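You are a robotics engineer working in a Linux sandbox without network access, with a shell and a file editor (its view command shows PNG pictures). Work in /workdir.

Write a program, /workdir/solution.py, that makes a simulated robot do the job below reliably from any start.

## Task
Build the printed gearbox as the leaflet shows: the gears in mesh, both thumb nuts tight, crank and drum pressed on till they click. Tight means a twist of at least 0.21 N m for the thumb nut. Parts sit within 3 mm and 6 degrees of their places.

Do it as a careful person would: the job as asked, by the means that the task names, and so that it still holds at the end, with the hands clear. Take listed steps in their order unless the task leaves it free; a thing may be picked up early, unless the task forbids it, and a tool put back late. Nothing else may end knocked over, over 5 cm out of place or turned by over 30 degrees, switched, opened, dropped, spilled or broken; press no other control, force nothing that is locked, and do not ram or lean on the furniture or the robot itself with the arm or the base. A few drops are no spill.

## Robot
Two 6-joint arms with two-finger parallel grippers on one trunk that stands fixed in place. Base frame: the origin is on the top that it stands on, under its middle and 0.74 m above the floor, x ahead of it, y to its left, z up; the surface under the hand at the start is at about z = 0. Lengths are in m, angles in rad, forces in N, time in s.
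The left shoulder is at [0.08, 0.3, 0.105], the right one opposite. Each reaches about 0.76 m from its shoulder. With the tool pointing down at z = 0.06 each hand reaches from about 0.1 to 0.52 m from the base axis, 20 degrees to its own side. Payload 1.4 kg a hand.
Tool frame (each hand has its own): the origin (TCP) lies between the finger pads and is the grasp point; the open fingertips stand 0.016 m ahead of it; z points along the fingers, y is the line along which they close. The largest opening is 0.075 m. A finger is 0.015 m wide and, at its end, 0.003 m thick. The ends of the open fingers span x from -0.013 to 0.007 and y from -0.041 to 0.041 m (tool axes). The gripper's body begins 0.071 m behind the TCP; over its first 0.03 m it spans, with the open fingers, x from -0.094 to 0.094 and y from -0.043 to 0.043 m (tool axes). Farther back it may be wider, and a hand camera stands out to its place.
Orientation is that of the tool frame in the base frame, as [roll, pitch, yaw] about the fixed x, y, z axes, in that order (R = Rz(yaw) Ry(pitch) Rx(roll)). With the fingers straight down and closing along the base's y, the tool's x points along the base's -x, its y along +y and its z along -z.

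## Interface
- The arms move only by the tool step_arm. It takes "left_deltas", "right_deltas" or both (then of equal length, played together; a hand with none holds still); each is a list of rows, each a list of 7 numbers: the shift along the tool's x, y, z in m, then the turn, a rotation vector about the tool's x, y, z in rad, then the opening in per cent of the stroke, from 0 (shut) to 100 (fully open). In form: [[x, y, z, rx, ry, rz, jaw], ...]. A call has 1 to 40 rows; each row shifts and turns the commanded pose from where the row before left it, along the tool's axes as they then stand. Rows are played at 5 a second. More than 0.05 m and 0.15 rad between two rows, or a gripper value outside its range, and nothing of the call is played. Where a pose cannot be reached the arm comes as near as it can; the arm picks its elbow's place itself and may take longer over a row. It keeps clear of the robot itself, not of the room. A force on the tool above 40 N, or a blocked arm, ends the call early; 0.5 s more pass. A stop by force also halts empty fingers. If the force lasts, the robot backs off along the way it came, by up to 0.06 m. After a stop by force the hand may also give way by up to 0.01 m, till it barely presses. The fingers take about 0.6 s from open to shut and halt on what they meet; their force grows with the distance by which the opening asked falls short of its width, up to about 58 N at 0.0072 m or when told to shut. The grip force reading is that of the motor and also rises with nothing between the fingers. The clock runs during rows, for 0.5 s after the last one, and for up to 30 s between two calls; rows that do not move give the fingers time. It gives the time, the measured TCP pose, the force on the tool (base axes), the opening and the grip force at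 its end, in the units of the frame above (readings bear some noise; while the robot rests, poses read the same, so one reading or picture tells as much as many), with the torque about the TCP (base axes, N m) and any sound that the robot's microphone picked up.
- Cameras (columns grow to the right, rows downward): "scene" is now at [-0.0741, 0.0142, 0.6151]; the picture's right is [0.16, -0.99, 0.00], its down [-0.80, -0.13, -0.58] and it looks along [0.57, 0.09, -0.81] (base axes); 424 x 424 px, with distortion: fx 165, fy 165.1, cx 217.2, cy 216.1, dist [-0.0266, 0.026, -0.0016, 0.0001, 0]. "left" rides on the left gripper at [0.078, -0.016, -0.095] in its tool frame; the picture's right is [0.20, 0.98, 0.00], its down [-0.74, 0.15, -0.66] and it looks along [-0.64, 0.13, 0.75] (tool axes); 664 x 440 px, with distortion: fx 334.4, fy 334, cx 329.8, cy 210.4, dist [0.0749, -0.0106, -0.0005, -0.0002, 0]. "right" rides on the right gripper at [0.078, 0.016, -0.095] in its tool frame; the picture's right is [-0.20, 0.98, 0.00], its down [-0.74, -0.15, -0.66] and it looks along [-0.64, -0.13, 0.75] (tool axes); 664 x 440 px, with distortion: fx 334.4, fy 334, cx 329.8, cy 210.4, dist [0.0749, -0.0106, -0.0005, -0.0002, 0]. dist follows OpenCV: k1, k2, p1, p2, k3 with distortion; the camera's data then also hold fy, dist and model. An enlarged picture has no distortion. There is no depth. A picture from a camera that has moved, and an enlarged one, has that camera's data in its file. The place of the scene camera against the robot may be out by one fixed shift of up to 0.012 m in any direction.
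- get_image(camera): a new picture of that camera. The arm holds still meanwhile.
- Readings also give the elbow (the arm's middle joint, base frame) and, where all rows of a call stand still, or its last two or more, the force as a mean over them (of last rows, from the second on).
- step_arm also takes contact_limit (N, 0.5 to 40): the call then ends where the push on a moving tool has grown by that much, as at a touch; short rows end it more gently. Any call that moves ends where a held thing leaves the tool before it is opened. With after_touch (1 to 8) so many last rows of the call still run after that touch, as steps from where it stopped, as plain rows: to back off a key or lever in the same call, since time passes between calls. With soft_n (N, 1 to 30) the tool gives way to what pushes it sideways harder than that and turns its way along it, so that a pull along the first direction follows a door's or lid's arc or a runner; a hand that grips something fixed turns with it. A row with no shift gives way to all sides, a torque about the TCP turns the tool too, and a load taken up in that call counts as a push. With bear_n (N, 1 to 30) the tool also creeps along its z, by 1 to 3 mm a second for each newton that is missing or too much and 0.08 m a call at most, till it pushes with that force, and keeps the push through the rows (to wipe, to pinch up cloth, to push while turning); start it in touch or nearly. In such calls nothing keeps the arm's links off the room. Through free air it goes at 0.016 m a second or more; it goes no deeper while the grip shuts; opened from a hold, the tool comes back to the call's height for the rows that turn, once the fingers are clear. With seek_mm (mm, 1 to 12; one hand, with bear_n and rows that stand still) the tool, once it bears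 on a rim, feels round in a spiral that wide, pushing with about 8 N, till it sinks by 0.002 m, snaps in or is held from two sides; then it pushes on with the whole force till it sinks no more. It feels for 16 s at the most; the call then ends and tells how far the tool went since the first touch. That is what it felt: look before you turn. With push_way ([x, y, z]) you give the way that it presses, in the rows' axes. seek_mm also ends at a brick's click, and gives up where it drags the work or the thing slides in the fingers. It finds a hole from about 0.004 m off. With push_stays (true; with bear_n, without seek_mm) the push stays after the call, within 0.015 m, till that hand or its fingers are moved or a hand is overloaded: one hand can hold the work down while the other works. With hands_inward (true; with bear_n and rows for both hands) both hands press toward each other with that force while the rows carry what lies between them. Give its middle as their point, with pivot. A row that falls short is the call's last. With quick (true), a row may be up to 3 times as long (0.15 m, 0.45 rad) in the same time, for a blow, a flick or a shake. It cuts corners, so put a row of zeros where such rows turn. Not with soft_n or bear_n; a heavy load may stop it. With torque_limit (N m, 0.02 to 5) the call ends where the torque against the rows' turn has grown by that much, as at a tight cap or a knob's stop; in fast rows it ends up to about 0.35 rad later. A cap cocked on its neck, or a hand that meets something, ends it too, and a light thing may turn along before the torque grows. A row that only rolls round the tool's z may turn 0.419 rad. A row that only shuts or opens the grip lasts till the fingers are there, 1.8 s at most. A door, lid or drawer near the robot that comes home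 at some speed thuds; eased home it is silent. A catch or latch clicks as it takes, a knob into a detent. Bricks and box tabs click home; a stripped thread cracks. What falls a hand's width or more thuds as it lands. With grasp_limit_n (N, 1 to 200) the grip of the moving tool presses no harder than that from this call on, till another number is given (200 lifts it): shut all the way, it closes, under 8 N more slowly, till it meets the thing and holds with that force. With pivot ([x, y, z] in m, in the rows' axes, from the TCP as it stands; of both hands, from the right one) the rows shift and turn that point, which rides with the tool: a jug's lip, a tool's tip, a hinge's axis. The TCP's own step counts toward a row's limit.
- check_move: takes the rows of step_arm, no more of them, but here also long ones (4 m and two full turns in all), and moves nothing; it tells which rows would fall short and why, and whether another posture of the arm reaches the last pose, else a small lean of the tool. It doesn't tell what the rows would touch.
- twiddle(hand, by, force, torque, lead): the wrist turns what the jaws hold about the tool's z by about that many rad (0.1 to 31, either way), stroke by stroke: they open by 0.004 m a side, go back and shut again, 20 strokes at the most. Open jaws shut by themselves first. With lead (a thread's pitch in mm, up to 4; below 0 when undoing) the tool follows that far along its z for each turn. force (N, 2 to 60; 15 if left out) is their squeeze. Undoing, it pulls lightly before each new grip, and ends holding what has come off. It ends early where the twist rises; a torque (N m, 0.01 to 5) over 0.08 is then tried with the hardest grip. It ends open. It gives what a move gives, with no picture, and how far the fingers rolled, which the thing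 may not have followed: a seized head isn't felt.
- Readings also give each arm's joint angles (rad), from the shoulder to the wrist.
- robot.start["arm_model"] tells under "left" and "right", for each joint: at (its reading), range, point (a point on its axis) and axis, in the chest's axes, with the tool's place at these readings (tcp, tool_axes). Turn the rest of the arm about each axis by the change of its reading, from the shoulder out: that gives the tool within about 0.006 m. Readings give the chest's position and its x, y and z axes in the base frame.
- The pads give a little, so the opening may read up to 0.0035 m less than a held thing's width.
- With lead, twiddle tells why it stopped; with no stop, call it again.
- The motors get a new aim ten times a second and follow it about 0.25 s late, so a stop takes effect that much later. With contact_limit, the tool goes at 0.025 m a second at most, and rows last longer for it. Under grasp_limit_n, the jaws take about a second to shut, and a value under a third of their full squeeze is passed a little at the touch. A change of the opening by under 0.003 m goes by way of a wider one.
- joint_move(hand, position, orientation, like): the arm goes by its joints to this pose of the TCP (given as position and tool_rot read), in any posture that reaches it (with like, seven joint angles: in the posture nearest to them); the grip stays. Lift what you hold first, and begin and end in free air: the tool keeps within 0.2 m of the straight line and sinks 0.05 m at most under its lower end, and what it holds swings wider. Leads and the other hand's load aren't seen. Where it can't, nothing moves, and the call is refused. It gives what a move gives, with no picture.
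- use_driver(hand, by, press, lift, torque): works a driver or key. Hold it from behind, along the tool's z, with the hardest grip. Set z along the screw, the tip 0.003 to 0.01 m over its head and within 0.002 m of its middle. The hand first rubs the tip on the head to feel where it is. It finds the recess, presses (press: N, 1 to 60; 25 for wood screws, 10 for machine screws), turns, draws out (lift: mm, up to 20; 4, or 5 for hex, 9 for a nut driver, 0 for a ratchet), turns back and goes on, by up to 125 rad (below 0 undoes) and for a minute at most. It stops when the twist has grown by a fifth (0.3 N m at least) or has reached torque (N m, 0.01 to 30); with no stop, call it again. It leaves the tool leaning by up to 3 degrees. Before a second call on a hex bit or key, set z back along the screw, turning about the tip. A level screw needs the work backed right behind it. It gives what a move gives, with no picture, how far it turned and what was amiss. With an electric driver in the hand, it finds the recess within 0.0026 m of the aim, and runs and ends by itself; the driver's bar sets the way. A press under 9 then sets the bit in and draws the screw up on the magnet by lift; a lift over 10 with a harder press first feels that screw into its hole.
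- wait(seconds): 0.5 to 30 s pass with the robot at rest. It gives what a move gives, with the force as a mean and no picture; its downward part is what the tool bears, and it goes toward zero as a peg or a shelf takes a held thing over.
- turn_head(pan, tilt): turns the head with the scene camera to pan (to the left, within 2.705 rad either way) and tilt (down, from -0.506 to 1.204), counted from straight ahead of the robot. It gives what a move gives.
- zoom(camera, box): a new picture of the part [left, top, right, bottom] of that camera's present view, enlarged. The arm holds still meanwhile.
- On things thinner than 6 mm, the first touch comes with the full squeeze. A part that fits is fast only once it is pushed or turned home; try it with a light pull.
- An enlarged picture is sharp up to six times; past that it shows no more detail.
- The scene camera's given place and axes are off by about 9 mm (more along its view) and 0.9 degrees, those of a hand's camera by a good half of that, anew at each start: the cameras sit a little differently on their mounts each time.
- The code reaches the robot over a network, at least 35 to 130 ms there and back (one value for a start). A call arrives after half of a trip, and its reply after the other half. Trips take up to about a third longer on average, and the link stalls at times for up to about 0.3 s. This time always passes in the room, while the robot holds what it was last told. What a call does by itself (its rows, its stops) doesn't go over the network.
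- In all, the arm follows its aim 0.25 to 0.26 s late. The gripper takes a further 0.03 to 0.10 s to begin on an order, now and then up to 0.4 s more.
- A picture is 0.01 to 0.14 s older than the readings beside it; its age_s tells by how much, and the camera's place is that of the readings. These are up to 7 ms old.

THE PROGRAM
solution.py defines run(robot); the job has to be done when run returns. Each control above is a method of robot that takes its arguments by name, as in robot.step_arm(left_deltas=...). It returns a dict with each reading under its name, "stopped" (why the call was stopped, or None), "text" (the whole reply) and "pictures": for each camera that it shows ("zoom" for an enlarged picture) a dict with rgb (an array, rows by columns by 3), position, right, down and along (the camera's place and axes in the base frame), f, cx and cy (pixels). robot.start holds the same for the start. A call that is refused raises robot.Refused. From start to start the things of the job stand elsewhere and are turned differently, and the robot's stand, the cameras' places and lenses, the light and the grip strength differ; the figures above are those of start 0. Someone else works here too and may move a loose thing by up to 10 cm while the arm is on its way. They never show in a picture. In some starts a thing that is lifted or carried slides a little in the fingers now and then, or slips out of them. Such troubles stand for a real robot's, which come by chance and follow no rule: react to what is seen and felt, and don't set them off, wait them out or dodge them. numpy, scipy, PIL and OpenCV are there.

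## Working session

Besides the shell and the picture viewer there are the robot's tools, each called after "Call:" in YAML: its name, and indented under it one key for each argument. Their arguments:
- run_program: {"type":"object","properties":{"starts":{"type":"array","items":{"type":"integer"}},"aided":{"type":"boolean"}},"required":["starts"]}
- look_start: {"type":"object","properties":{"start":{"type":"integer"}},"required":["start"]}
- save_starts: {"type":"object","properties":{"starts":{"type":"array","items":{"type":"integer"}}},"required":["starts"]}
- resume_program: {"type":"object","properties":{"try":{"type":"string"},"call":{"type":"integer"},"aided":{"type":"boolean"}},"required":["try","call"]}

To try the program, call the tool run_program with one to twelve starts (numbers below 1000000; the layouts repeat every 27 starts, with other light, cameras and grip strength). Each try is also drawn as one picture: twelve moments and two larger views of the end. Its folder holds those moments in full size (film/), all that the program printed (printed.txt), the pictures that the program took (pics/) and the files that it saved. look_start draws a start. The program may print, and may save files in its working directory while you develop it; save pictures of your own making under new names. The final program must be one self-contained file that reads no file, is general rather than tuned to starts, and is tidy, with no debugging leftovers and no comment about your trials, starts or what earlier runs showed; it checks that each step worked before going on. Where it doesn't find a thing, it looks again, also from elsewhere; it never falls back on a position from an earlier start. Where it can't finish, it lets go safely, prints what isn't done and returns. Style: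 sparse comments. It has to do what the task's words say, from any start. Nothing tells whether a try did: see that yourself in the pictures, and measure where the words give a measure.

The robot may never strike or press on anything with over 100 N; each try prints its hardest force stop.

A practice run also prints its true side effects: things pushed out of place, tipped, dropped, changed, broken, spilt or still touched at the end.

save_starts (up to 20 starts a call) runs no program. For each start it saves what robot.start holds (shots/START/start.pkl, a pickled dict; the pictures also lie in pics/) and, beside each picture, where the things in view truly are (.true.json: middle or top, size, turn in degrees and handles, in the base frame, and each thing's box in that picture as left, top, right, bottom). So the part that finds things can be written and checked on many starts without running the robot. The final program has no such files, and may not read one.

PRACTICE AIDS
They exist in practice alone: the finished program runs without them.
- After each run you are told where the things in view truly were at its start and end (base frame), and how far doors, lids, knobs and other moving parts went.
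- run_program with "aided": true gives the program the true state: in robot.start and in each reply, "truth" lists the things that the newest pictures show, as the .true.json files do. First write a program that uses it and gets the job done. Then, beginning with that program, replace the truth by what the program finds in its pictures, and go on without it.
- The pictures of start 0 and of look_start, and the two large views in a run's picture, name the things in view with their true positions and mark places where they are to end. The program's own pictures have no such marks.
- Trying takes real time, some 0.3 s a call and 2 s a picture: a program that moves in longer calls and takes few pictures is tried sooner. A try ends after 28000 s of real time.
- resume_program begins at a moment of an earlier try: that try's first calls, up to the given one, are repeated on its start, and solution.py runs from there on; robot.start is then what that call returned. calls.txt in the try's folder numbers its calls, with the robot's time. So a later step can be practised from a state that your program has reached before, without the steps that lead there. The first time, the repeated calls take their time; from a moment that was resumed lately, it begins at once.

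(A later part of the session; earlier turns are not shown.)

```bash
cd /workdir; cat src/a_geom.py src/b_vision.py src/c_parts.py
```

```text
"""Builds the printed gearbox. Lengths are in mm, poses are 4 x 4 matrices."""
from itertools import accumulate

import cv2
import numpy as np
from scipy.linalg import eigh
from scipy.spatial import ConvexHull
from scipy.spatial.transform import Rotation

UP = np.array([0., 0., 1.])
DEG = np.pi / 180


def rot(w):
    w = np.asarray(w, float)
    if w.ndim == 1:
        return cv2.Rodrigues(w)[0]
    return Rotation.from_rotvec(w.reshape(-1, 3)).as_matrix().reshape(*w.shape, 3)


def rotvec(R):
    return Rotation.from_matrix(R).as_rotvec()


def pose(p=(0, 0, 0), R=np.eye(3)):
    T = np.zeros(np.broadcast_shapes(np.shape(p)[:-1], R.shape[:-2]) + (4, 4))
    T[..., :3, :3], T[..., :3, 3], T[..., 3, 3] = R, p, 1
    return T


def flat(x, y, z=0., yaw=0.):
    return pose((x, y, z), rot(np.multiply.outer(yaw, UP)))


def inv(T):
    return pose(-T[:3, :3].T @ T[:3, 3], T[:3, :3].T)


def apply(T, X):
    if T.ndim == 2:
        return np.asarray(X, float) @ T[:3, :3].T + T[:3, 3]
    return np.asarray(X, float) @ T[..., :3, :3].swapaxes(-1, -2) + T[..., None, :3, 3]


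def shifted(T, d):
    return pose(T[..., :3, 3] + d, T[..., :3, :3])


def twist(T):
    return np.r_[rotvec(T[:3, :3]), T[:3, 3]]


def untwist(x):
    return pose(x[3:], rot(x[:3]))


def adjoint(T):
    R = T[:3, :3]
    return np.block([[R, 0 * R], [np.cross(T[:3, 3], R.T).T, R]])


def between(A, B, count):
    """Poses on the straight way from A to B, both included."""
    k = np.linspace(0, 1, count)[:, None]
    return pose(A[:3, 3] + k * (B[:3, 3] - A[:3, 3]), A[:3, :3] @ rot(k * rotvec(A[:3, :3].T @ B[:3, :3])))


def unit(v):
    return v / np.maximum(np.linalg.norm(v, axis=-1, keepdims=True), 1e-12)


def wrap(a, period=2 * np.pi):
    return (a + period / 2) % period - period / 2


def yaw_of(T):
    return np.arctan2(T[1, 0], T[0, 0])


def lean_of(T):
    return np.arccos(np.clip(T[2, 2], -1, 1))


def swing(a, b):
    """The smallest rotation that takes the direction a to b."""
    c = np.cross(a, b)
    return rot(unit(c) * np.arctan2(np.linalg.norm(c), a @ b))


def tool_down(yaw, tilt=0.):
    """Fingers down, the camera looking toward yaw; a positive tilt points the fingers that way too."""
    return rot(UP * yaw) @ rot((0, -tilt, 0)) @ np.diag([-1., 1., -1.])


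class Chain:
    """Kinematics of one arm. Joints: turret, shoulder, elbow, wrist pitch, wrist swing, roll."""
    USED = [0, 1, 3, 4, 5, 6]
    SQUARE = np.array([0, 0, 1, 1, 1, 0]) * np.pi / 2

    def __init__(self, model, chest):
        at, self.limits, point, axis = (np.array(model[k], float)[self.USED] for k in ('at', 'range', 'point', 'axis'))
        self.limits[2, 0] = .4
        self.zero, self.points, self.axes = at, point * 1e3 + chest, unit(axis)
        self.tcp = pose(np.array(model['tcp']) * 1e3 + chest, Rotation.from_matrix(np.array(model['tool_axes']).T).as_matrix())
        self.tcp, (self.points, self.axes) = self.forward(self.SQUARE), self.lines(self.SQUARE)
        self.zero, self.sense = self.SQUARE, np.sign(self.axes[0, 2])
        foot, shoulder, elbow, pitch, hinge, roll = self.points
        self.foot = foot[:2]
        self.shoulder = np.array([shoulder[0] - foot[0], shoulder[2]])
        self.upper, self.fore = elbow[2] - shoulder[2], (pitch - elbow)[[0, 2]]
        self.drop = pitch[2] - hinge[2]
        self.wrist = apply(inv(self.tcp), (roll[0], roll[1], hinge[2]))

    def links(self, q):
        """How each link has moved from the square posture."""
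        R = rot(self.axes * (q - self.zero)[..., None])
        turns = np.moveaxis(pose(self.points - (R @ self.points[..., None])[..., 0], R), -3, 0)
        return list(accumulate(turns, np.matmul))

    def forward(self, q):
        return self.links(q)[5] @ self.tcp

    def lines(self, q):
        M = np.array(self.links(q))
        return apply(M, self.points[:, None])[:, 0], (M[:, :3, :3] @ self.axes[..., None])[..., 0]

    def levers(self, q):
        """How much farther out than usual the weight hangs from shoulder, elbow and wrist."""
        slope = q[..., 1] + q[..., 2] - np.pi / 2
        hand = 150 * np.cos(slope + q[..., 3])
        fore = self.fore[0] * np.cos(slope) + self.fore[1] * np.sin(slope) + .6 * hand
        return np.stack([self.upper * np.sin(q[..., 1]) + fore - 350, fore - 250, hand], -1) / 300

    def solve(self, T):
        """Joint angles for one pose or a stack of poses; NaN where the arm is too short."""
        R = T[..., :3, :3]
        w = T[..., :3, 3] + R @ self.wrist
        bearing = np.arctan2(w[..., 1] - self.foot[1], w[..., 0] - self.foot[0])
        c, s = np.cos(bearing), np.sin(bearing)
        out, side = np.stack([c, s, 0 * c], -1), np.stack([-s, c, 0 * c], -1)
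        z = R[..., 2]
        tilt = np.arctan2((z * out).sum(-1), -z[..., 2])
        r = np.hypot(w[..., 0] - self.foot[0], w[..., 1] - self.foot[1]) - self.drop * np.sin(tilt) - self.shoulder[0]
        h = w[..., 2] + self.drop * np.cos(tilt) - self.shoulder[1]
        a, b, d = self.upper, np.hypot(*self.fore), np.hypot(r, h)
        with np.errstate(invalid='ignore'):
            q1 = np.arctan2(r, h) - np.arccos((a * a + d * d - b * b) / (2 * a * d))
            q2 = np.arccos((d * d - a * a - b * b) / (2 * a * b)) + np.arctan2(self.fore[1], self.fore[0])
        hinge = out * np.cos(tilt)[..., None] + UP * np.sin(tilt)[..., None]
        q4 = np.pi / 2 - self.sense * np.arcsin(np.clip((z * side).sum(-1), -1, 1))
        q5 = self.sense * np.arctan2((hinge * R[..., 1]).sum(-1), -(hinge * R[..., 0]).sum(-1))
        return np.stack([self.sense * bearing, q1, q2, np.pi - tilt - q1 - q2, q4, q5], -1)

    def margin(self, q):
        """Distance to the nearest joint limit; negative where the pose is out of reach."""
        return np.nan_to_num(np.minimum(q - self.limits[:, 0], self.limits[:, 1] - q).min(-1), nan=-1.)


# The usual log chroma (R/G, B/G) of the table, and that of each material against it.
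TABLE = (.11, -.23)
HUES = {'grey': (-.11, .21), 'yellow': (.10, -.93), 'brass': (.15, -.58), 'orange': (.58, -.60),
        'green': (-.75, -.30), 'blue': (-.52, .73)}
COLOURS = ['table', 'white', 'black', *HUES]


def ramp(x, low, high):
    return np.clip((x - low) / (high - low), 0, 1)


def sample(image, P):
    P = P.astype(np.float32)
    return cv2.remap(image, P[..., 0], P[..., 1], cv2.INTER_LINEAR, borderMode=cv2.BORDER_REPLICATE)


def camera_of(picture):
    axes = np.array([picture['right'], picture['down'], picture['along']]).T
    return pose(np.array(picture['position']) * 1e3, Rotation.from_matrix(axes).as_matrix())


class View:
    """An undistorted picture, the pose of its camera, and the pixels that are of no use."""

    def __init__(self, picture, table=TABLE):
        self.rgb, self.f, self.centre = picture['rgb'], picture['f'], np.array([picture['cx'], picture['cy']])
        self.camera, self.size = camera_of(picture), np.array(self.rgb.shape[1::-1])
        self.sharp = cv2.GaussianBlur(self.rgb.astype(np.float32), (0, 0), .6)
        log = np.log(cv2.GaussianBlur(self.sharp, (0, 0), .8) + 4)
        chroma, level = log[..., [0, 2]] - log[..., 1:2], log.mean(2)
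        self.table = np.array(table, np.float32)
        few = chroma[::5, ::5].reshape(-1, 2)
        for width in (.08, .06, .05, .05):
            near = np.linalg.norm(few - self.table, axis=1) < width
            if near.mean() > .08:
                self.table = few[near].mean(0)
        self.chroma, self.maps = chroma - self.table, {}
        weight = self.colour('table')
        mean = float((weight * level).sum() / weight.sum()) if weight.mean() > .02 else 4.5
        for blur in (14, 4):
            small = [cv2.GaussianBlur(cv2.resize(a, None, fx=.125, fy=.125, interpolation=cv2.INTER_AREA), (0, 0), blur)
                     for a in (weight * level, weight)]
            self.level = level - cv2.resize((small[0] + .02 * mean) / (small[1] + .02), tuple(map(int, self.size)))
            weight = weight * (self.level > -.45)
        self.blind = np.zeros(self.rgb.shape[:2], np.uint8)

    def colour(self, name):
        """How well each pixel matches a material, from 0 to 1."""
        if name not in self.maps:
            if name == 'table':
                p = ramp(np.linalg.norm(self.chroma, axis=2), .16, .09)
            elif name == 'white':
                along = self.chroma @ unit(np.float32(HUES['grey']))
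                p = ramp(along, .05, .12) * ramp(np.linalg.norm(self.chroma - np.float32(HUES['grey']), axis=2), .3, .22) * ramp(self.level, -.9, -.6)
            elif name == 'black':
                p = ramp(np.linalg.norm(self.chroma - np.float32(HUES['grey']) * .7, axis=2), .45, .3) * ramp(self.level - .2 * (1 - self.colour('table')), -.45, -.75)
            else:
                hue = np.float32(HUES[name])
                along = self.chroma @ unit(hue)
                across = np.abs(self.chroma @ unit(hue[::-1] * np.float32([1, -1])))
                size = np.linalg.norm(hue)
                p = ramp(along, .3 * size, .65 * size) * ramp(across - .3 * along, .12, .04)
                if name == 'grey':
                    p = p * ramp(along, .6, .45)
            self.maps[name] = p.astype(np.float32)
        return self.maps[name]

    def project(self, X):
        return X[..., :2] / np.maximum(X[..., 2:], 5) * self.f + self.centre

    def pixel(self, X):
        return self.project(apply(inv(self.camera), X))

    def ground(self, P, z=0.):
        """Where the rays through the pixels P meet the height z."""
        P = np.asarray(P, float)
        rays = np.concatenate([(P - self.centre) / self.f, np.ones_like(P[..., :1])], -1) @ self.camera[:3, :3].T
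        return self.camera[:3, 3] + rays * (z - self.camera[2, 3]) / np.minimum(rays[..., 2:], -1e-3)

    def paint(self, mask, hulls, T, value=1):
        M = inv(self.camera) @ T
        for vertices in hulls:
            X = apply(M, vertices)
            if X[:, 2].max() > 20:
                P = np.round(np.clip(self.project(X), -2e4, 2e4) * 16).astype(np.int32)
                cv2.fillConvexPoly(mask, cv2.convexHull(P), value, shift=4)
        return mask

    def hide(self, hulls, T, margin):
        """Marks what stands in the way as blind, with a margin in pixels."""
        mask = self.paint(np.zeros_like(self.blind), hulls, T)
        self.blind |= cv2.distanceTransform(1 - mask, cv2.DIST_L2, 3) <= margin

    def hide_balls(self, centres, radii):
        for X, r in zip(apply(inv(self.camera), centres), radii):
            if X[2] > r:
                cv2.circle(self.blind, np.round(self.project(X)).astype(int).tolist(), int(r * self.f * np.linalg.norm(X) / X[2] ** 2), 1, -1)

    def usable(self, P, border=3):
        inside = ((P > border) & (P < self.size - 1 - border)).all(-1)
        x, y = np.moveaxis(np.clip(np.round(P), 0, self.size - 1).astype(int), -1, 0)
        return inside & (self.blind[y, x] == 0)


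class Shape:
    """Convex solids (vertices, colour, whether their creases show; None for one that only hides others)
    and flat outlines (points, colour within)."""

    def __init__(self, solids, outlines=()):
        self.solids, self.outlines = list(solids), list(outlines)
        self.hulls = [np.array(s[0], float) for s in self.solids]
        self.colours = np.array([COLOURS.index(s[1]) if s[1] else -1 for s in self.solids])
        edges, planes = [], []
        for vertices, colour, (_, _, creases) in zip(self.hulls, self.colours, self.solids):
            hull = ConvexHull(vertices)
            planes.append(hull.equations[np.unique(hull.equations.round(3), axis=0, return_index=True)[1]])
            i, k = np.nonzero(hull.neighbors > np.arange(len(hull.neighbors))[:, None])
            n1, n2 = hull.equations[i, :3], hull.equations[hull.neighbors[i, k], :3]
            a, b = vertices[hull.simplices[i, (k + 1) % 3]], vertices[hull.simplices[i, (k + 2) % 3]]
            bend = (n1 * n2).sum(1)
            edges.append(np.c_[a, b, n1, n2, bool(creases) & (bend < .5), np.full(len(a), colour), np.zeros(len(a))][(bend < .99999) & (creases is not None)])
        for points, colour in self.outlines:
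            a = np.array(points, float)
            b = np.roll(a, -1, 0)
            out = unit(np.cross(b - a, UP))
            edges.append(np.c_[a, b, UP + 0 * a, out, np.zeros(len(a)), np.full(len(a), COLOURS.index(colour) if colour else -1), np.ones(len(a))])
        self.edges = np.vstack(edges)
        self.planes, self.first = np.vstack(planes).astype(np.float32), np.cumsum([0] + [len(p) for p in planes[:-1]])
        self.vertices = np.vstack(self.hulls)
        self.middle = (self.vertices.min(0) + self.vertices.max(0)) / 2
        self.radius = np.linalg.norm(self.vertices - self.middle, axis=1).max()
        ways = np.array([(np.cos(a), np.sin(a), z) for a in np.arange(12) * np.pi / 6 for z in (-2, 2)])
        self.outermost = self.vertices[np.unique((self.vertices @ ways.T).argmax(0))]

    def placed(self, T):
        return Shape([(apply(T, v), *rest) for v, *rest in self.solids], [(apply(T, v), c) for v, c in self.outlines])

    def __add__(self, other):
        return Shape(self.solids + other.solids, self.outlines + other.outlines)

    def crossing(self, X, eye, shrink):
        """Where each ray from the eye (0) through X (1) enters each solid; infinite for a miss."""
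        start = (self.planes[:, :3] @ eye + self.planes[:, 3] + shrink).astype(np.float32)
        slope = (X - eye).astype(np.float32) @ self.planes[:, :3].T
        t = -start / np.where(np.abs(slope) < 1e-9, 1e-9, slope)
        enter = np.maximum.reduceat(np.where(slope < 0, t, -np.inf), self.first, axis=1)
        leave = np.minimum.reduceat(np.where(slope < 0, np.inf, t), self.first, axis=1)
        return np.where(enter < leave, enter, np.inf)

    def marks(self, view, T, spacing):
        """Points on the visible edges, their outward normals across the line of sight, and the colour
        within wherever the edge parts it from another one (else -1)."""
        M = inv(view.camera) @ T
        eye, e = inv(M)[:3, 3], self.edges
        front = [((eye - e[:, :3]) * e[:, k:k + 3]).sum(1) > 0 for k in (6, 9)]
        rim = np.where(e[:, 14] > 0, front[0], front[0] != front[1])
        keep = rim | (front[0] & front[1] & (e[:, 12] > 0))
        e, rim = e[keep], rim[keep]
        ends = [apply(M, e[:, k:k + 3]) for k in (0, 3)]
        depth = np.maximum(np.maximum(ends[0][:, 2], ends[1][:, 2]), 60)
        length = np.linalg.norm(np.cross(e[:, 3:6] - e[:, :3], unit(e[:, :3] - eye)), axis=1) * view.f / depth
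        run = np.r_[0, np.cumsum(length)]
        at = np.interp(np.arange(spacing / 2, run[-1], spacing), run, np.arange(len(run)))
        i = at.astype(int)
        e, rim = e[i], rim[i]
        X = e[:, :3] + (e[:, 3:6] - e[:, :3]) * (at - i)[:, None]
        keep = view.usable(view.project(apply(M, X))) & (apply(M, X)[:, 2] > 30)
        e, rim, X = e[keep], rim[keep], X[keep]
        N = unit(np.cross(e[:, 3:6] - e[:, :3], X - eye))
        N *= np.where((N * (e[:, 9:12] + e[:, 6:9] * (1 - e[:, 14:]))).sum(1) < 0, -1, 1)[:, None]
        keep = self.crossing(X + .1 * N, eye, .08).min(1, initial=np.inf) > 1
        e, rim, X, N = e[keep], rim[keep], X[keep], N[keep]
        behind = self.crossing(X + .7 * N, eye, 0)
        same = np.isfinite(behind).any(1) & (self.colours[behind.argmin(1)] == e[:, 13])
        return X, N, np.where(rim & (~same | (e[:, 14] > 0)), e[:, 13], -1).astype(int)


def find_edges(view, P, n, colour, reach, by_colour):
    """Looks along the normals n from the pixels P for the best edge; gives its offset and its weight."""
    step = max(.5, reach / 16)
    lag = 2 if by_colour else 1
    pad = 6
    k = step * np.arange(-np.ceil(reach / step) - pad, np.ceil(reach / step) + pad + 1)
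    Q = P[:, None] + n[:, None] * k[:, None]
    side = n[:, None, ::-1] * [1, -1] * 1.5
    strip = (sample(view.sharp, Q) + sample(view.sharp, Q + side) + sample(view.sharp, Q - side)) / 3
    ahead = lambda a, d: a[:, pad + d:a.shape[1] - pad + d]
    change = ahead(strip, lag) - ahead(strip, -lag)
    grey = change.mean(2, keepdims=True)
    strength = np.sqrt(grey[..., 0] ** 2 + 1.5 * ((change - grey) ** 2).sum(2))
    light = (ahead(strip, 4) + ahead(strip, -4)).mean(2) / 2 + 20
    score = np.tanh(strength / light / .25)
    for c in set(colour) - {-1}:
        p = sample(view.colour(COLOURS[c]), Q[colour == c])
        drop = np.clip((ahead(p, -6) + ahead(p, -3) - ahead(p, 3) - ahead(p, 6)) / 2, 0, 1)
        score[colour == c] = drop * (.3 + score[colour == c]) if by_colour else (.25 + drop) * score[colour == c] * 1.5
    if by_colour:
        score[colour < 0] = 0
    k = k[pad:-pad]
    rank = score * (1 + 1e-3 * strength) * np.exp(-.5 * (k / (.8 * reach)) ** 2) * ahead(view.usable(Q), 0)
    if not by_colour:
        rank[:, 1:-1] *= (strength[:, 1:-1] >= strength[:, :-2]) & (strength[:, 1:-1] >= strength[:, 2:])
    j, i = 1 + rank[:, 1:-1].argmax(1), np.arange(len(P))
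    a, b, c = (strength[i, j + d] for d in (-1, 0, 1))
    offset = k[j] + step * np.clip(.5 * (a - c) / np.minimum(a - 2 * b + c, -1e-6), -.5, .5)
    return offset, np.minimum(2 * score[i, j], 1) * (rank[i, j] > 0)


class Fit:
    """The pose of a shape in a view, found from a guess by its edges.

    The guess is trusted to sigma: turns about the shape's x, y, z (degrees), then shifts along them.
    reach is how far off, in pixels, the guess may lie."""

    def __init__(self, view, shape, guess, sigma, reach, start=None, spacing=5):
        self.T, self.share, self.count, self.support, self.cover = guess if start is None else start, 0., 0, 0., np.eye(6) * 1e6
        prior = np.diag(1 / (np.array(sigma) * np.repeat([DEG, 1], 3)) ** 2)
        reaches = [r for r in reach * .62 ** np.arange(12) if r > 3.5] + [3.5, 3, 2.5]
        made = np.inf
        for reach in reaches:
            if reach < made * .45 or reach == 3:
                X, N, colour = shape.marks(view, self.T, spacing * (2 if reach > 8 else 1))
                made = reach
            if len(X) < 12:
                self.share = 0.
                return
            M = inv(view.camera) @ self.T
            P = view.project(apply(M, X))
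            n = unit(view.project(apply(M, X + .1 * N)) - P)
            offset, weight = find_edges(view, P, n, colour, reach, reach > 8)
            Q = P + n * offset[:, None]
            for scale in np.array([.6, .35, .2, .2]) * reach:
                M = inv(view.camera) @ self.T
                Y = apply(M, X)
                miss = ((Q - view.project(Y)) * n).sum(1)
                push = (np.c_[n, -(n * Y[:, :2]).sum(1) / Y[:, 2]] * view.f / Y[:, 2:]) @ M[:3, :3]
                J = np.c_[np.cross(X, push), push]
                w = weight / (1 + (miss / scale) ** 2) ** 2 / scale ** 2 * min(.5, 40 / len(X))
                H = J.T @ (J * w[:, None]) + prior
                d = np.linalg.solve(H, J.T @ (w * miss) + prior @ twist(inv(self.T) @ guess))
                self.T = self.T @ untwist(d)
        good = weight * (np.abs(miss) < 1.2)
        outer = colour >= 0 if (colour >= 0).sum() > 10 else colour < 99
        self.share, self.count, self.cover = good[outer].mean(), good.sum(), np.linalg.inv(H)
        borne, offered = (J.T @ (J * w[:, None]) for w in (good, np.ones(len(J))))
        self.support = eigh(borne + 20 * prior, offered + 40 * prior, eigvals_only=True)[0]
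        self.X, self.miss, self.weight, self.colour, self.Q, self.n, self.M = X, miss, weight, colour, Q, n, inv(view.camera) @ self.T  #DEV

    def spread(self, point):
        """The standard error of a point of the shape."""
        J = np.c_[np.cross(np.eye(3), point).T, np.eye(3)]
        return np.sqrt(np.linalg.eigvalsh(J @ self.cover @ J.T).max())


def match(view, shape, T, colour, radius):
    """Slides the silhouette at T over the picture by up to radius pixels; gives the scores and their pixels."""
    P = view.pixel(apply(T, shape.vertices))
    span = np.ptp(P, axis=0)
    zoom = min(1., 36 / span.min(), 160 / span.max())
    rim = int(np.clip(.16 * span.min() * zoom, 2, 6))
    corner, play = P.min(0) - (rim + 1) / zoom, int(radius * zoom) + 1
    size = (span * zoom + 2 * rim + 4).astype(int)

    def stencil(hulls):
        mask = np.zeros(size[::-1], np.uint8)
        for hull in hulls:
            cv2.fillConvexPoly(mask, cv2.convexHull(np.round((view.pixel(apply(T, hull)) - corner) * zoom * 16).astype(np.int32)), 1, shift=4)
        return mask

    def contrast(image, inner, outer):
        warp = lambda a: cv2.warpAffine(a, np.c_[np.eye(2) * zoom, play - corner * zoom], tuple(map(int, size + 2 * play)))
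        seen = warp(1 - view.blind.astype(np.float32))
        image = warp(cv2.blur(image, (int(1 / zoom) | 1,) * 2)) * seen
        mean = lambda a, mask: cv2.matchTemplate(a, (mask / max(mask.sum(), 1)).astype(np.float32), cv2.TM_CCORR)
        return np.subtract(*[mean(image, mask) / np.maximum(mean(seen, mask), .6) for mask in (inner, outer)])

    mask = stencil(shape.hulls)
    scores = contrast(view.colour(colour), mask, cv2.dilate(mask, cv2.getStructuringElement(cv2.MORPH_ELLIPSE, (2 * rim + 1,) * 2)) - mask)
    if colour == 'white' and T[2, 2] > .9:
        # A white tube hardly stands out from the table, but its bore does from its top.
        bore = shape.outlines[0][0]
        face, hole = stencil([bore * (1.5, 1.5, 1)]) - stencil([bore]), stencil([bore * (.7, .7, 1)])
        scores = np.sqrt(np.clip(scores, 0, 1) * np.clip(contrast(view.level, face, hole) / .55, 0, 1))
    shift = (np.stack(np.meshgrid(*[np.arange(2 * play + 1)] * 2), -1) - play) / zoom
    return scores, view.pixel(apply(T, shape.middle)) + shift


def circle(r, z, x=0., y=0., n=40):
    a = np.arange(n) * 2 * np.pi / n
    return np.c_[x + r * np.cos(a), y + r * np.sin(a), np.full(n, z)]


def rod(r, z0, z1, c0=0., c1=0., x=0., y=0., n=40):
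    """A cylinder with the chamfers c0 and c1."""
    return np.vstack([circle(a, z, x, y, n) for a, z in ((r - c0, z0), (r, z0 + c0), (r, z1 - c1), (r - c1, z1))])


def box(xs, ys, zs):
    return np.array([(x, y, z) for x in xs for y in ys for z in zs], float)


def slab(x, y, z, c0=.5, c1=.5):
    return np.vstack([box((c - x, x - c), (c - y, y - c), [h]) for c, h in ((c0, 0), (0, c0), (0, z - c1), (c1, z))])


def teeth(count, sections, z, phase=0.):
    """Sections of a tooth: radius, half width, half height."""
    one = np.vstack([box([r], (-w, w), (z - h, z + h)) for r, w, h in sections])
    return [apply(flat(0, 0, 0, phase + k * 2 * np.pi / count), one) for k in range(count)]


def wheel(z):
    return [rod(21.8, z, z + 10, .3, .3)] + teeth(20, [(21.3, 2.1, 3.3), (24.4, 1.8, 3.4), (27.4, .6, 3.5), (21.3, .3, 5), (25, .3, 4.4)], z + 5)


def pinion(z, phase=0.):
    return teeth(10, [(9, 1.3, 4.4), (12.3, 1.7, 4.1), (14.85, .5, 4.2), (9, .3, 5), (12.6, .3, 4.8)], z + 5, phase)


def solid(colour, hulls, holes=()):
    return Shape([(v, colour, False) for v in hulls], [(h, None) for h in holes])


PINS = dict(zip('ABCD', [(38.1 * (k - 1.5), 0.) for k in range(4)]))
POSTS = {'threaded 1': (-105.15, -17.), 'plain 1': (-105.15, 17.), 'plain 2': (105.15, -17.), 'threaded 2': (105.15, 17.)}
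SPOTS = {**PINS, **POSTS}
TOPS = {'A': 42, 'B': 54, 'C': 54, 'D': 42, 'threaded 1': 66, 'threaded 2': 66, 'plain 1': 54, 'plain 2': 54}
LABELS = [(np.array([(x0, -43, 12), (x0 + 44, -43, 12), (x0 + 44, -32, 12), (x0, -32, 12)]), c)
          for x0, c in ((-79.15, 'orange'), (35.15, 'green'))]

SHAPES = {
    'base': Shape([(slab(125, 45, 12, 1.7), 'grey', False)] + [(rod(4, 11, TOPS[k], 0, 1, *SPOTS[k], 24), None, False) for k in SPOTS], LABELS),
    'cover': Shape([(slab(118, 28, 8), 'grey', True)], [(circle(8.6 if k in 'AD' else 4.6, 8, *SPOTS[k]), None) for k in SPOTS]),
    'pillar': solid('white', [rod(8, 0, 34, .5, .5)], [circle(4.75, 34)]),
    'long spacer': solid('black', [rod(8, 0, 22, .5, .5)], [circle(4.6, 22)]),
    'short spacer': solid('yellow', [rod(8, 0, 11, .5, .5)], [circle(4.75, 11)]),
    'thumb nut': solid('brass', [rod(13.25, 4.7, 14), rod(8, 0, 8)] + teeth(18, [(13.05, 1.7, 4.65), (14, .6, 4.65)], 9.35), [circle(4.35, 14)]),
    'winding drum': solid('green', [rod(20, 0, 3, .5, .5), rod(20, 15, 18, .5, .5), rod(14, 1, 17)], [circle(5.2, 18)]),
    'crank': solid('orange', [rod(11, 0, 12, .6, .6), rod(7, 0, 30, .5, 2, 28), box((8, 28), (-6.8, 6.8), (.5, 7.5))], [circle(5.2, 12)]),
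    'input pinion': solid('orange', [rod(9.45, 0, 10, .3, .3), rod(8, 9, 44.5, 0, .5), rod(4.8, 40, 56, 0, 1.3)] + pinion(0)),
    'output gear': solid('green', wheel(0) + [rod(8, 9, 22.2, 0, .6), rod(4.8, 20, 34, 0, 1.3)]),
    'double gear': solid('blue', wheel(0) + [rod(9.45, 9, 22, 0, .4)] + pinion(11.2, 9 * DEG), [circle(4.3, 22)]),
}


def fingers(gap):
    tip = np.vstack([box((-2.9, 7), (.45, 2.2), [16]), box((-33.2, 7.7), (.75, 9.65), [-25])])
    root = np.vstack([box((-14.5, 7.2), (.75, .9), [2]), box((-58.3, 8.3), (2.65, 24.1), (-55.2, -75))])
    return [(v + (0, gap / 2, 0)) * (1, side, 1) for v in (tip, root) for side in (1, -1)]


PALM = box((-95, 12), (-56, 56), (-68, -90))


def hand_balls(gap, eye):
    """Balls (x, y, z, radius) over the fingers and around the gripper's body and its camera."""
    balls = []
    for z, back, thick, r in ((16, -5, 2.5, 0), (11, -9, 3.5, 0), (5, -14, 4.5, 0), (-2, -20, 6, 0), (-10, -27, 7.5, .5),
                              (-19, -36, 10, 1), (-29, -46, 13.5, 2), (-41, -60, 19, 4), (-55, -76, 24, 6)):
        xs = np.linspace(back, 7.5, min(int((7.5 - back) / 7) + 2, 7))
        balls += [(x, side * (gap / 2 + y), z, r) for x in xs for y in (.5, thick) for side in (1, -1)]
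    balls += [(x, y, -78, 20) for x in (-84, -56, -28, 0) for y in (-42, -14, 14, 42)]
    balls += [(-44, 0, -108, 38), (-44, 0, -140, 38), (*eye, 24), (50, eye[1], -100, 15), (25, eye[1], -100, 15)]
    return np.array(balls)
```

```bash
cd /workdir; cat src/d_arm.py src/e_find.py
```

```text
class Stopped(Exception):
    """A move ended before its goal."""


class Calibration:
    """A Kalman filter over what the readings leave out. For each arm: the camera's mount, six joint offsets
    and three sags. Then the scene camera's mount, and the turn and place of the gearbox base."""
    BASE = slice(36, 39)

    def __init__(self):
        arm = np.r_[[.5 * DEG] * 3, 3.5, 3.5, 4.5, np.array([2.5] * 6 + [1.3, 1.3, 1.]) * DEG]
        self.x, self.cover = np.zeros(39), np.diag(np.r_[arm, arm, [.8 * DEG] * 3, 7, 7, 10, 0, 0, 0] ** 2)

    @property
    def base(self):
        yaw, x, y = self.x[self.BASE]
        return flat(x, y, 0, yaw)

    def set_base(self, T):
        self.x[self.BASE], self.cover[self.BASE], self.cover[:, self.BASE] = (yaw_of(T), *T[:2, 3]), 0, 0
        self.loosen_base(10, 40)

    def loosen_base(self, degrees, mm):
        self.cover[self.BASE, self.BASE] += np.diag([degrees * DEG, mm, mm]) ** 2

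    def update(self, H, miss, noise):
        S = H @ self.cover @ H.T
        surprise = miss @ np.linalg.solve(S + noise, miss) / len(miss)
        gain = np.linalg.solve(S + noise * max(1, surprise / 3), H @ self.cover).T
        self.x += gain @ miss
        self.cover -= gain @ H @ self.cover
        self.cover = (self.cover + self.cover.T) / 2


class Camera:
    """A camera whose true pose is learnt from what it sees."""

    def __init__(self, robot, name, calibration, states):
        self.robot, self.name, self.calibration, self.states = robot, name, calibration, states
        self.lens, self.table = robot.start['pictures'][name], TABLE

    @property
    def slip(self):
        return untwist(self.calibration.x[self.states[:6]])

    def zoom(self, point, span):
        """The whole picture, or span mm around a point."""
        lens, size = self.lens, np.array(self.lens['rgb'].shape[1::-1])
        corner, extent = np.zeros(2), size
        if point is not None:
            X = apply(inv(self.camera), point)
            ray = X[:2] / max(X[2], 20)
            extent = size * np.clip(2 * span * lens['f'] / max(X[2], 20) / size[1], 1 / 6, 1)
            middle = ray * (1 + lens['dist'][0] * min(ray @ ray, 1)) * lens['f'] + (lens['cx'], lens['cy'])
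            corner = np.clip(middle - extent / 2, 0, size - extent)
        return self.robot.zoom(camera=self.name, box=[float(v) for v in (*corner, *(corner + extent))])

    def twists(self):
        """How the camera moves in the room with each state of the calibration."""
        G = np.zeros((6, len(self.calibration.x)))
        G[:, self.states[:6]] = adjoint(self.camera)
        return G

    def effects(self, T, is_base):
        """How something at T seems to move, along its own axes, with each state of the calibration."""
        H = -adjoint(inv(T)) @ self.twists()
        if is_base:
            H[2, -3], H[3:5, -2:] = 1, T[:2, :2].T
        return H

    def doubt(self, T, is_base=False):
        H = self.effects(T, is_base)
        return np.sqrt(np.diag(H @ self.calibration.cover @ H.T)) / np.repeat([DEG, 1], 3)

    def learn(self, view, fit, is_base=False):
        """Takes in the sight of the base, or of something upright on the table; gives its pose after that."""
        expected = self.calibration.base if is_base else flat(*fit.T[:2, 3], 0, yaw_of(fit.T))
        H = self.effects(expected, is_base)
        play = H[:, self.states[6:12]] * .13 * DEG
        use = np.arange(6) if is_base else np.array([0, 1, 5])
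        noise = fit.cover * (1 if is_base else 4) + play @ play.T + np.diag([.1 * DEG] * 3 + [.4] * 3) ** 2
        self.calibration.update(H[use], twist(inv(expected) @ fit.T)[use], noise[np.ix_(use, use)])
        seen = inv(view.camera) @ fit.T
        view.camera = self.camera
        return view.camera @ seen


class Head(Camera):
    def __init__(self, robot, calibration):
        super().__init__(robot, 'scene', calibration, np.arange(30, 36))
        self.mount = camera_of(self.lens)

    @property
    def camera(self):
        return self.mount @ self.slip

    def look(self, point=None, span=0.):
        view = View(self.zoom(point, span)['pictures']['zoom'], self.table)
        self.mount, view.camera = view.camera, view.camera @ self.slip
        if point is None:
            self.table = view.table
        return view


class Arm(Camera):
    """One arm and its camera. Its poses and joint angles are the true ones, as far as they are known."""
    PLAY = np.array([.14, 0, 0, 0, .14, 0]) * DEG
    LAG = np.array([.08, .25, .2, .4, .5, .55]) * DEG + PLAY

    def __init__(self, robot, hand, calibration):
        super().__init__(robot, hand, calibration, np.arange(15) + (0 if hand == 'left' else 15))
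        self.chain = Chain(robot.start['arm_model'][hand], np.array(robot.start['chest position']) * 1e3)
        self.angles, self.slack, self.bias, self.lag = np.zeros((4, 6))
        self.read(robot.start)
        self.command, self.opening = self.reading, 75.
        self.mount = inv(self.reading) @ camera_of(self.lens)
        self.held = None
        self.limbs = self.cover_limbs()

    def cover_limbs(self):
        """Balls (x, y, z, radius) around the upper arm, the forearm and the wrist in the square posture."""
        _, shoulder, elbow, pitch, hinge, roll = self.chain.points
        axis = np.array([roll[0], roll[1], hinge[2]])
        runs = [[(shoulder + 60 * UP, elbow, 6, 44)], [(elbow + 50 * UP, pitch, 7, 42)], [(pitch - 40 * UP, axis, 2, 38), (axis, axis + (76, 0, 0), 4, 40)]]
        return [np.vstack([np.c_[np.linspace(a, b, n), np.full(n, r)] for a, b, n, r in link]) for link in runs]

    def balls(self, q, gap=None):
        """Centres and radii of balls around the arm: as it is, with its load, or else empty and open by gap."""
        M, hand = self.chain.links(q), hand_balls(gap or self.gap, self.mount[:3, 3])
        if self.held and gap is None:
            corners = SHAPES[self.held.kind].outermost
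            hand = np.vstack([hand, np.c_[apply(self.held.T, corners), np.ones(len(corners))]])
        parts = [(M[5] @ self.chain.tcp, hand), *zip(M[1:4], self.limbs)]
        return np.concatenate([apply(T, b[:, :3]) for T, b in parts], -2), np.concatenate([b[:, 3] for _, b in parts])

    def read(self, reply):
        get = lambda name: np.array(reply[f'{self.name}_{name}'])
        self.note(pose(get('position') * 1e3, Rotation.from_euler('xyz', get('tool_rot')).as_matrix()), get('joint angles')[Chain.USED])
        self.gap, self.force, self.torque = get('finger_gap') * 1e3, get('wrist_force'), get('torque')
        return reply

    def note(self, reading, angles):
        self.reading, finer = reading, self.chain.solve(reading)
        self.turn_motors(finer if np.abs(finer - angles).max() < .05 else angles)

    def turn_motors(self, angles):
        self.slack, self.angles = np.clip(self.slack + self.angles - angles, -self.PLAY, self.PLAY), angles

    def error(self, q):
        x = self.calibration.x[self.states[6:]]
        error = x[:6] + 0 * q
        error[..., 1:4] += x[6:9] * self.chain.levers(q)
        return error

    @property
    def q(self):
        return self.angles + self.error(self.angles) + self.slack

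    @property
    def T(self):
        return self.chain.forward(self.q)

    @property
    def eye(self):
        """The camera in the tool's frame."""
        return self.mount @ self.slip

    @property
    def camera(self):
        return self.T @ self.eye

    def margin(self, q):
        return self.chain.margin(q - self.error(q))

    def rows(self, poses):
        """The rows for these poses, rounded as the robot takes them, and where they end."""
        rows, end = [], self.command
        for T in poses:
            turn, shift = np.round(twist(inv(end) @ T).reshape(2, 3) / [[1], [1e3]], 4)
            rows.append([*map(float, shift), *map(float, turn), float(np.clip(self.opening / .75, 0, 100))])
            end = end @ pose(shift * 1e3, rot(turn))
        return rows, end

    def play(self, poses, **options):
        rows, self.command = self.rows(poses)
        reply = self.read(self.robot.step_arm(**{self.name + '_deltas': rows}, **options))
        if reply['stopped'] or 'out of reach' in reply['text']:
            self.command = self.reading
            raise Stopped(reply['stopped'] or 'out of reach')
        return reply

    def follow(self, path, speed=35., free=True, **options):
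        """Runs through the joint angles of path, gently at both ends, making up for the joints' friction."""
        path = np.vstack([self.q, path])
        path = np.vstack([np.linspace(a, b, 8, endpoint=False) for a, b in zip(path, path[1:])] + [path[-1]])
        T = self.chain.forward(path)
        turn = np.linalg.norm(rotvec(T[:-1, :3, :3].swapaxes(1, 2) @ T[1:, :3, :3]), axis=1)
        run = np.r_[0, np.cumsum(np.maximum(np.linalg.norm(np.diff(T[:, :3, 3], axis=0), axis=1) / speed, turn / .11) + 1e-9)]
        count = int(run[-1] + 2) if run[-1] < 2 else int(run[-1] + 3.3)
        pace = np.minimum(.33 * np.minimum(np.arange(count) + 1, count - np.arange(count)), 1)
        goals = np.stack([np.interp(np.cumsum(pace) / pace.sum() * run[-1], run, q) for q in path.T], 1)
        motors, aims = goals - self.error(goals - self.error(goals)), []
        for step, motor in zip(np.diff(goals, axis=0, prepend=path[:1]), motors):
            self.lag = np.clip(self.lag + 8 * step, -self.LAG, self.LAG)
            aims.append(np.clip(motor + self.lag + self.bias, self.chain.limits[:, 0] + .004, self.chain.limits[:, 1] - .004))
        poses = self.bridged(list(self.chain.forward(np.array(aims + aims[-1:] * (speed < 20)))))
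        for motor in motors[:-2]:
            self.turn_motors(motor)
        for k in range(0, len(poses), 40):
            reply = self.play(poses[k:k + 40], **options)
        DEV.setdefault('moves', []).append((self.name, path[0], path[-1], self.q, aims[-1] - self.angles, self.lag, self.bias, free, speed, self.gap))  #DEV
        if free:
            self.bias = np.clip(self.bias + .5 * (path[-1] - self.q), -3 * DEG, 3 * DEG)
        return reply

    def bridged(self, poses):
        """Fills in rows wherever one would be too long."""
        filled = []
        for A, B in zip([self.command, *poses], poses):
            step = twist(inv(A) @ B)
            filled += list(between(A, B, int(max(np.linalg.norm(step[:3]) / .148, np.linalg.norm(step[3:]) / 49)) + 2)[1:])
        return filled

    def line(self, *poses, **options):
        """Straight moves through the poses."""
        way = [between(A, B, int(np.linalg.norm(twist(inv(A) @ B) * np.repeat([200, 1], 3)) / 12) + 2)[1:] for A, B in zip([self.T, *poses], poses)]
        path = self.chain.solve(np.concatenate(way))
        if self.margin(path).min() < -.02:
            raise Stopped('out of reach')
        return self.follow(path, **options)

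    def settle(self, T, point=(0, 0, 0), tolerance=.8, tries=4):
        """Nudges the tool till one of its points is over where it would be at T."""
        for _ in range(tries):
            miss = apply(T, point) - apply(self.T, point)
            if np.hypot(*miss[:2]) < tolerance and abs(miss[2]) < 2.5:
                break
            self.line(T, speed=15)

    def grip(self, opening):
        self.opening, self.held = opening, None
        self.play([self.command])

    def look(self, point=None, span=0.):
        view = View(self.zoom(point, span)['pictures']['zoom'], self.table)
        self.note(view.camera @ inv(self.mount), self.angles)
        if point is None:
            self.table = view.table
        view.camera = self.camera
        doubt = np.sqrt(np.diag(self.calibration.cover)[self.states[3:5]].max())
        view.hide(fingers(self.gap) + [PALM], self.T, view.f / 115 * (.3 + doubt))
        return view

    def twists(self):
        points, axes = self.chain.lines(self.q)
        joints = np.c_[axes, np.cross(points, axes)].T
        G = super().twists()
        G[:, self.states[6:]] = np.c_[joints, joints[:, 1:4] * self.chain.levers(self.angles)]
        return G

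    def find_fingers(self, view):
        """Fixes the camera's mount by the outline of the open fingers."""
        blind, view.blind = view.blind, 0 * view.blind
        view.hide([PALM], self.T, 25)
        shape = Shape([(v, 'black', False) for v in fingers(self.gap)])
        fit = max((Fit(view, shape, self.T, (.5, .5, .5, 4, 4, 4), reach) for reach in (24, 12)), key=lambda f: f.count)
        view.blind = blind
        if fit.share < .5:
            return False
        H = np.zeros((6, len(self.calibration.x)))
        H[:, self.states[:6]] = -adjoint(self.eye)
        self.calibration.update(H, twist(inv(self.T) @ fit.T), fit.cover + np.diag([.5 * DEG] * 3 + [.7, .4, 1.2]) ** 2)
        view.camera = self.camera
        return True


COLOUR = {kind: COLOURS[shape.colours[0]] for kind, shape in SHAPES.items()}
SILHOUETTES = {**SHAPES, 'base': solid('grey', [slab(125, 45, 12)])}
# The turn after which a part looks the same again; 0 for a round one.
PERIOD = {'base': 360, 'cover': 180, 'crank': 360, 'thumb nut': 20, 'input pinion': 36, 'output gear': 18, 'double gear': 36}
TURNS = {'base': np.arange(0, 180, 6), 'cover': np.arange(0, 180, 5), 'crank': np.arange(0, 360, 20)}


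def glimpse(view, kind, guesses, radius):
    """The best silhouette within radius mm of any of the guessed poses: its score and its pose."""
    shape, best = SILHOUETTES[kind], (0., guesses[0])
    for T in guesses:
        middle = apply(T, shape.middle)
        depth = apply(inv(view.camera), middle)[2]
        if depth < shape.radius * .5 + 50:
            continue
        scores, pixels = match(view, shape, T, COLOUR[kind], radius * view.f / depth)
        at = np.unravel_index(scores.argmax(), scores.shape)
        if scores[at] > best[0]:
            best = scores[at], shifted(T, view.ground(pixels[at], middle[2]) - middle)
    return best


def glimpses(view, kind, allowed, rest=np.eye(4), turns=None):
    """Scores and poses of all that looks like this kind, wherever allowed(points) holds."""
    shape = SILHOUETTES[kind]
    height = apply(rest, shape.middle)[2]
    rows, columns = np.nonzero(((view.colour(COLOUR[kind]) > .6) & (view.blind == 0))[::2, ::2])
    points = view.ground(2. * np.c_[columns, rows], height)
    points = points[allowed(points)]
    step = max(40, shape.radius * .7)
    cells, counts = np.unique(np.round(points[:, :2] / step), axis=0, return_counts=True)
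    found = []
    for (x, y), count in zip(cells * step, counts):
        scale = view.f / apply(inv(view.camera), (x, y, 0))[2]
        if count * 4 < .25 * (min(shape.radius, 60) * scale) ** 2:
            continue
        yaws = np.array(TURNS.get(kind, [0]) if turns is None else turns) * DEG
        guesses = flat(x, y, 0, yaws) @ pose(-apply(rest, shape.middle) * (1, 1, 0)) @ rest
        score, T = glimpse(view, kind, guesses, step * .7)
        if score > .2:
            score, T = glimpse(view, kind, [T], 6)
        if score > .3 and allowed(apply(T, shape.middle)[None])[0]:
            found.append((score, T))
    return found


def middle_of(kind, T):
    return apply(T, SHAPES[kind].middle)


def distinct(sights):
    """Of sights (score, kind, pose, ...) at one place, the best."""
    kept = []
    for sight in sorted(sights, key=lambda s: -s[0]):
        room = lambda s: min(np.ptp(SHAPES[s[1]].vertices[:, 1]) / 2, 28)
        if all(np.hypot(*(middle_of(*sight[1:3]) - middle_of(*s[1:3]))[:2]) > room(sight) + room(s) for s in kept):
            kept.append(sight)
    return kept


def locate(view, kind, T, sigma, reach=2.5, shape=None):
    """The best fit near T, tried at several turns of a toothed part; reach is in mm."""
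    spins = {'double gear': 6, 'input pinion': 3, 'output gear': 3, 'thumb nut': 2}.get(kind, 1) if sigma[2] > 5 else 1
    reach = max(6., reach * view.f / max(apply(inv(view.camera), middle_of(kind, T))[2], 50))
    guesses = [T @ flat(0, 0, 0, k / spins * PERIOD.get(kind, 0) * DEG) for k in range(spins)]
    return max((Fit(view, shape or SHAPES[kind], guess, sigma, reach) for guess in guesses), key=lambda fit: fit.count)


def upright(T):
    return flat(*T[:3, 3], yaw_of(T))


def label_score(view, T):
    """How well the base's two labels show their colours where T puts them."""
    seen = []
    for corners, colour in LABELS:
        P = view.pixel(apply(T, np.linspace(corners[[0, 3]].mean(0), corners[1:3].mean(0), 12)[1:-1]))
        seen += list(sample(view.colour(colour), P[None])[0][view.usable(P)])
    return np.mean(seen) if len(seen) > 4 else np.nan


def find_base(view, allowed):
    """The fit of the base in a view from afar, or None."""
    for _, _, T in distinct([(score, 'base', T) for score, T in glimpses(view, 'base', allowed) if score > .35]):
        for turn in (0, np.pi):
            fit = locate(view, 'base', T @ flat(0, 0, 0, turn), (1.2, 1.2, 4, 10, 10, 10), 12)
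            if fit.share > .6 and fit.support > .3 and label_score(view, fit.T) > .4:
                return fit


def find_parts(view, kinds, allowed):
    """Sights (quality, kind, pose) of upright parts."""
    sights = []
    for kind in kinds:
        for score, _, T in distinct([(score, kind, T) for score, T in glimpses(view, kind, allowed) if score > .45]):
            fit = locate(view, kind, T, (1, 1, 10, 5, 5, 2), 8 if kind == 'cover' else 5)
            sights.append((score * fit.share, kind, flat(*fit.T[:2, 3], 0, yaw_of(fit.T))))
    return [sight for sight in sights if sight[0] > .25]
```

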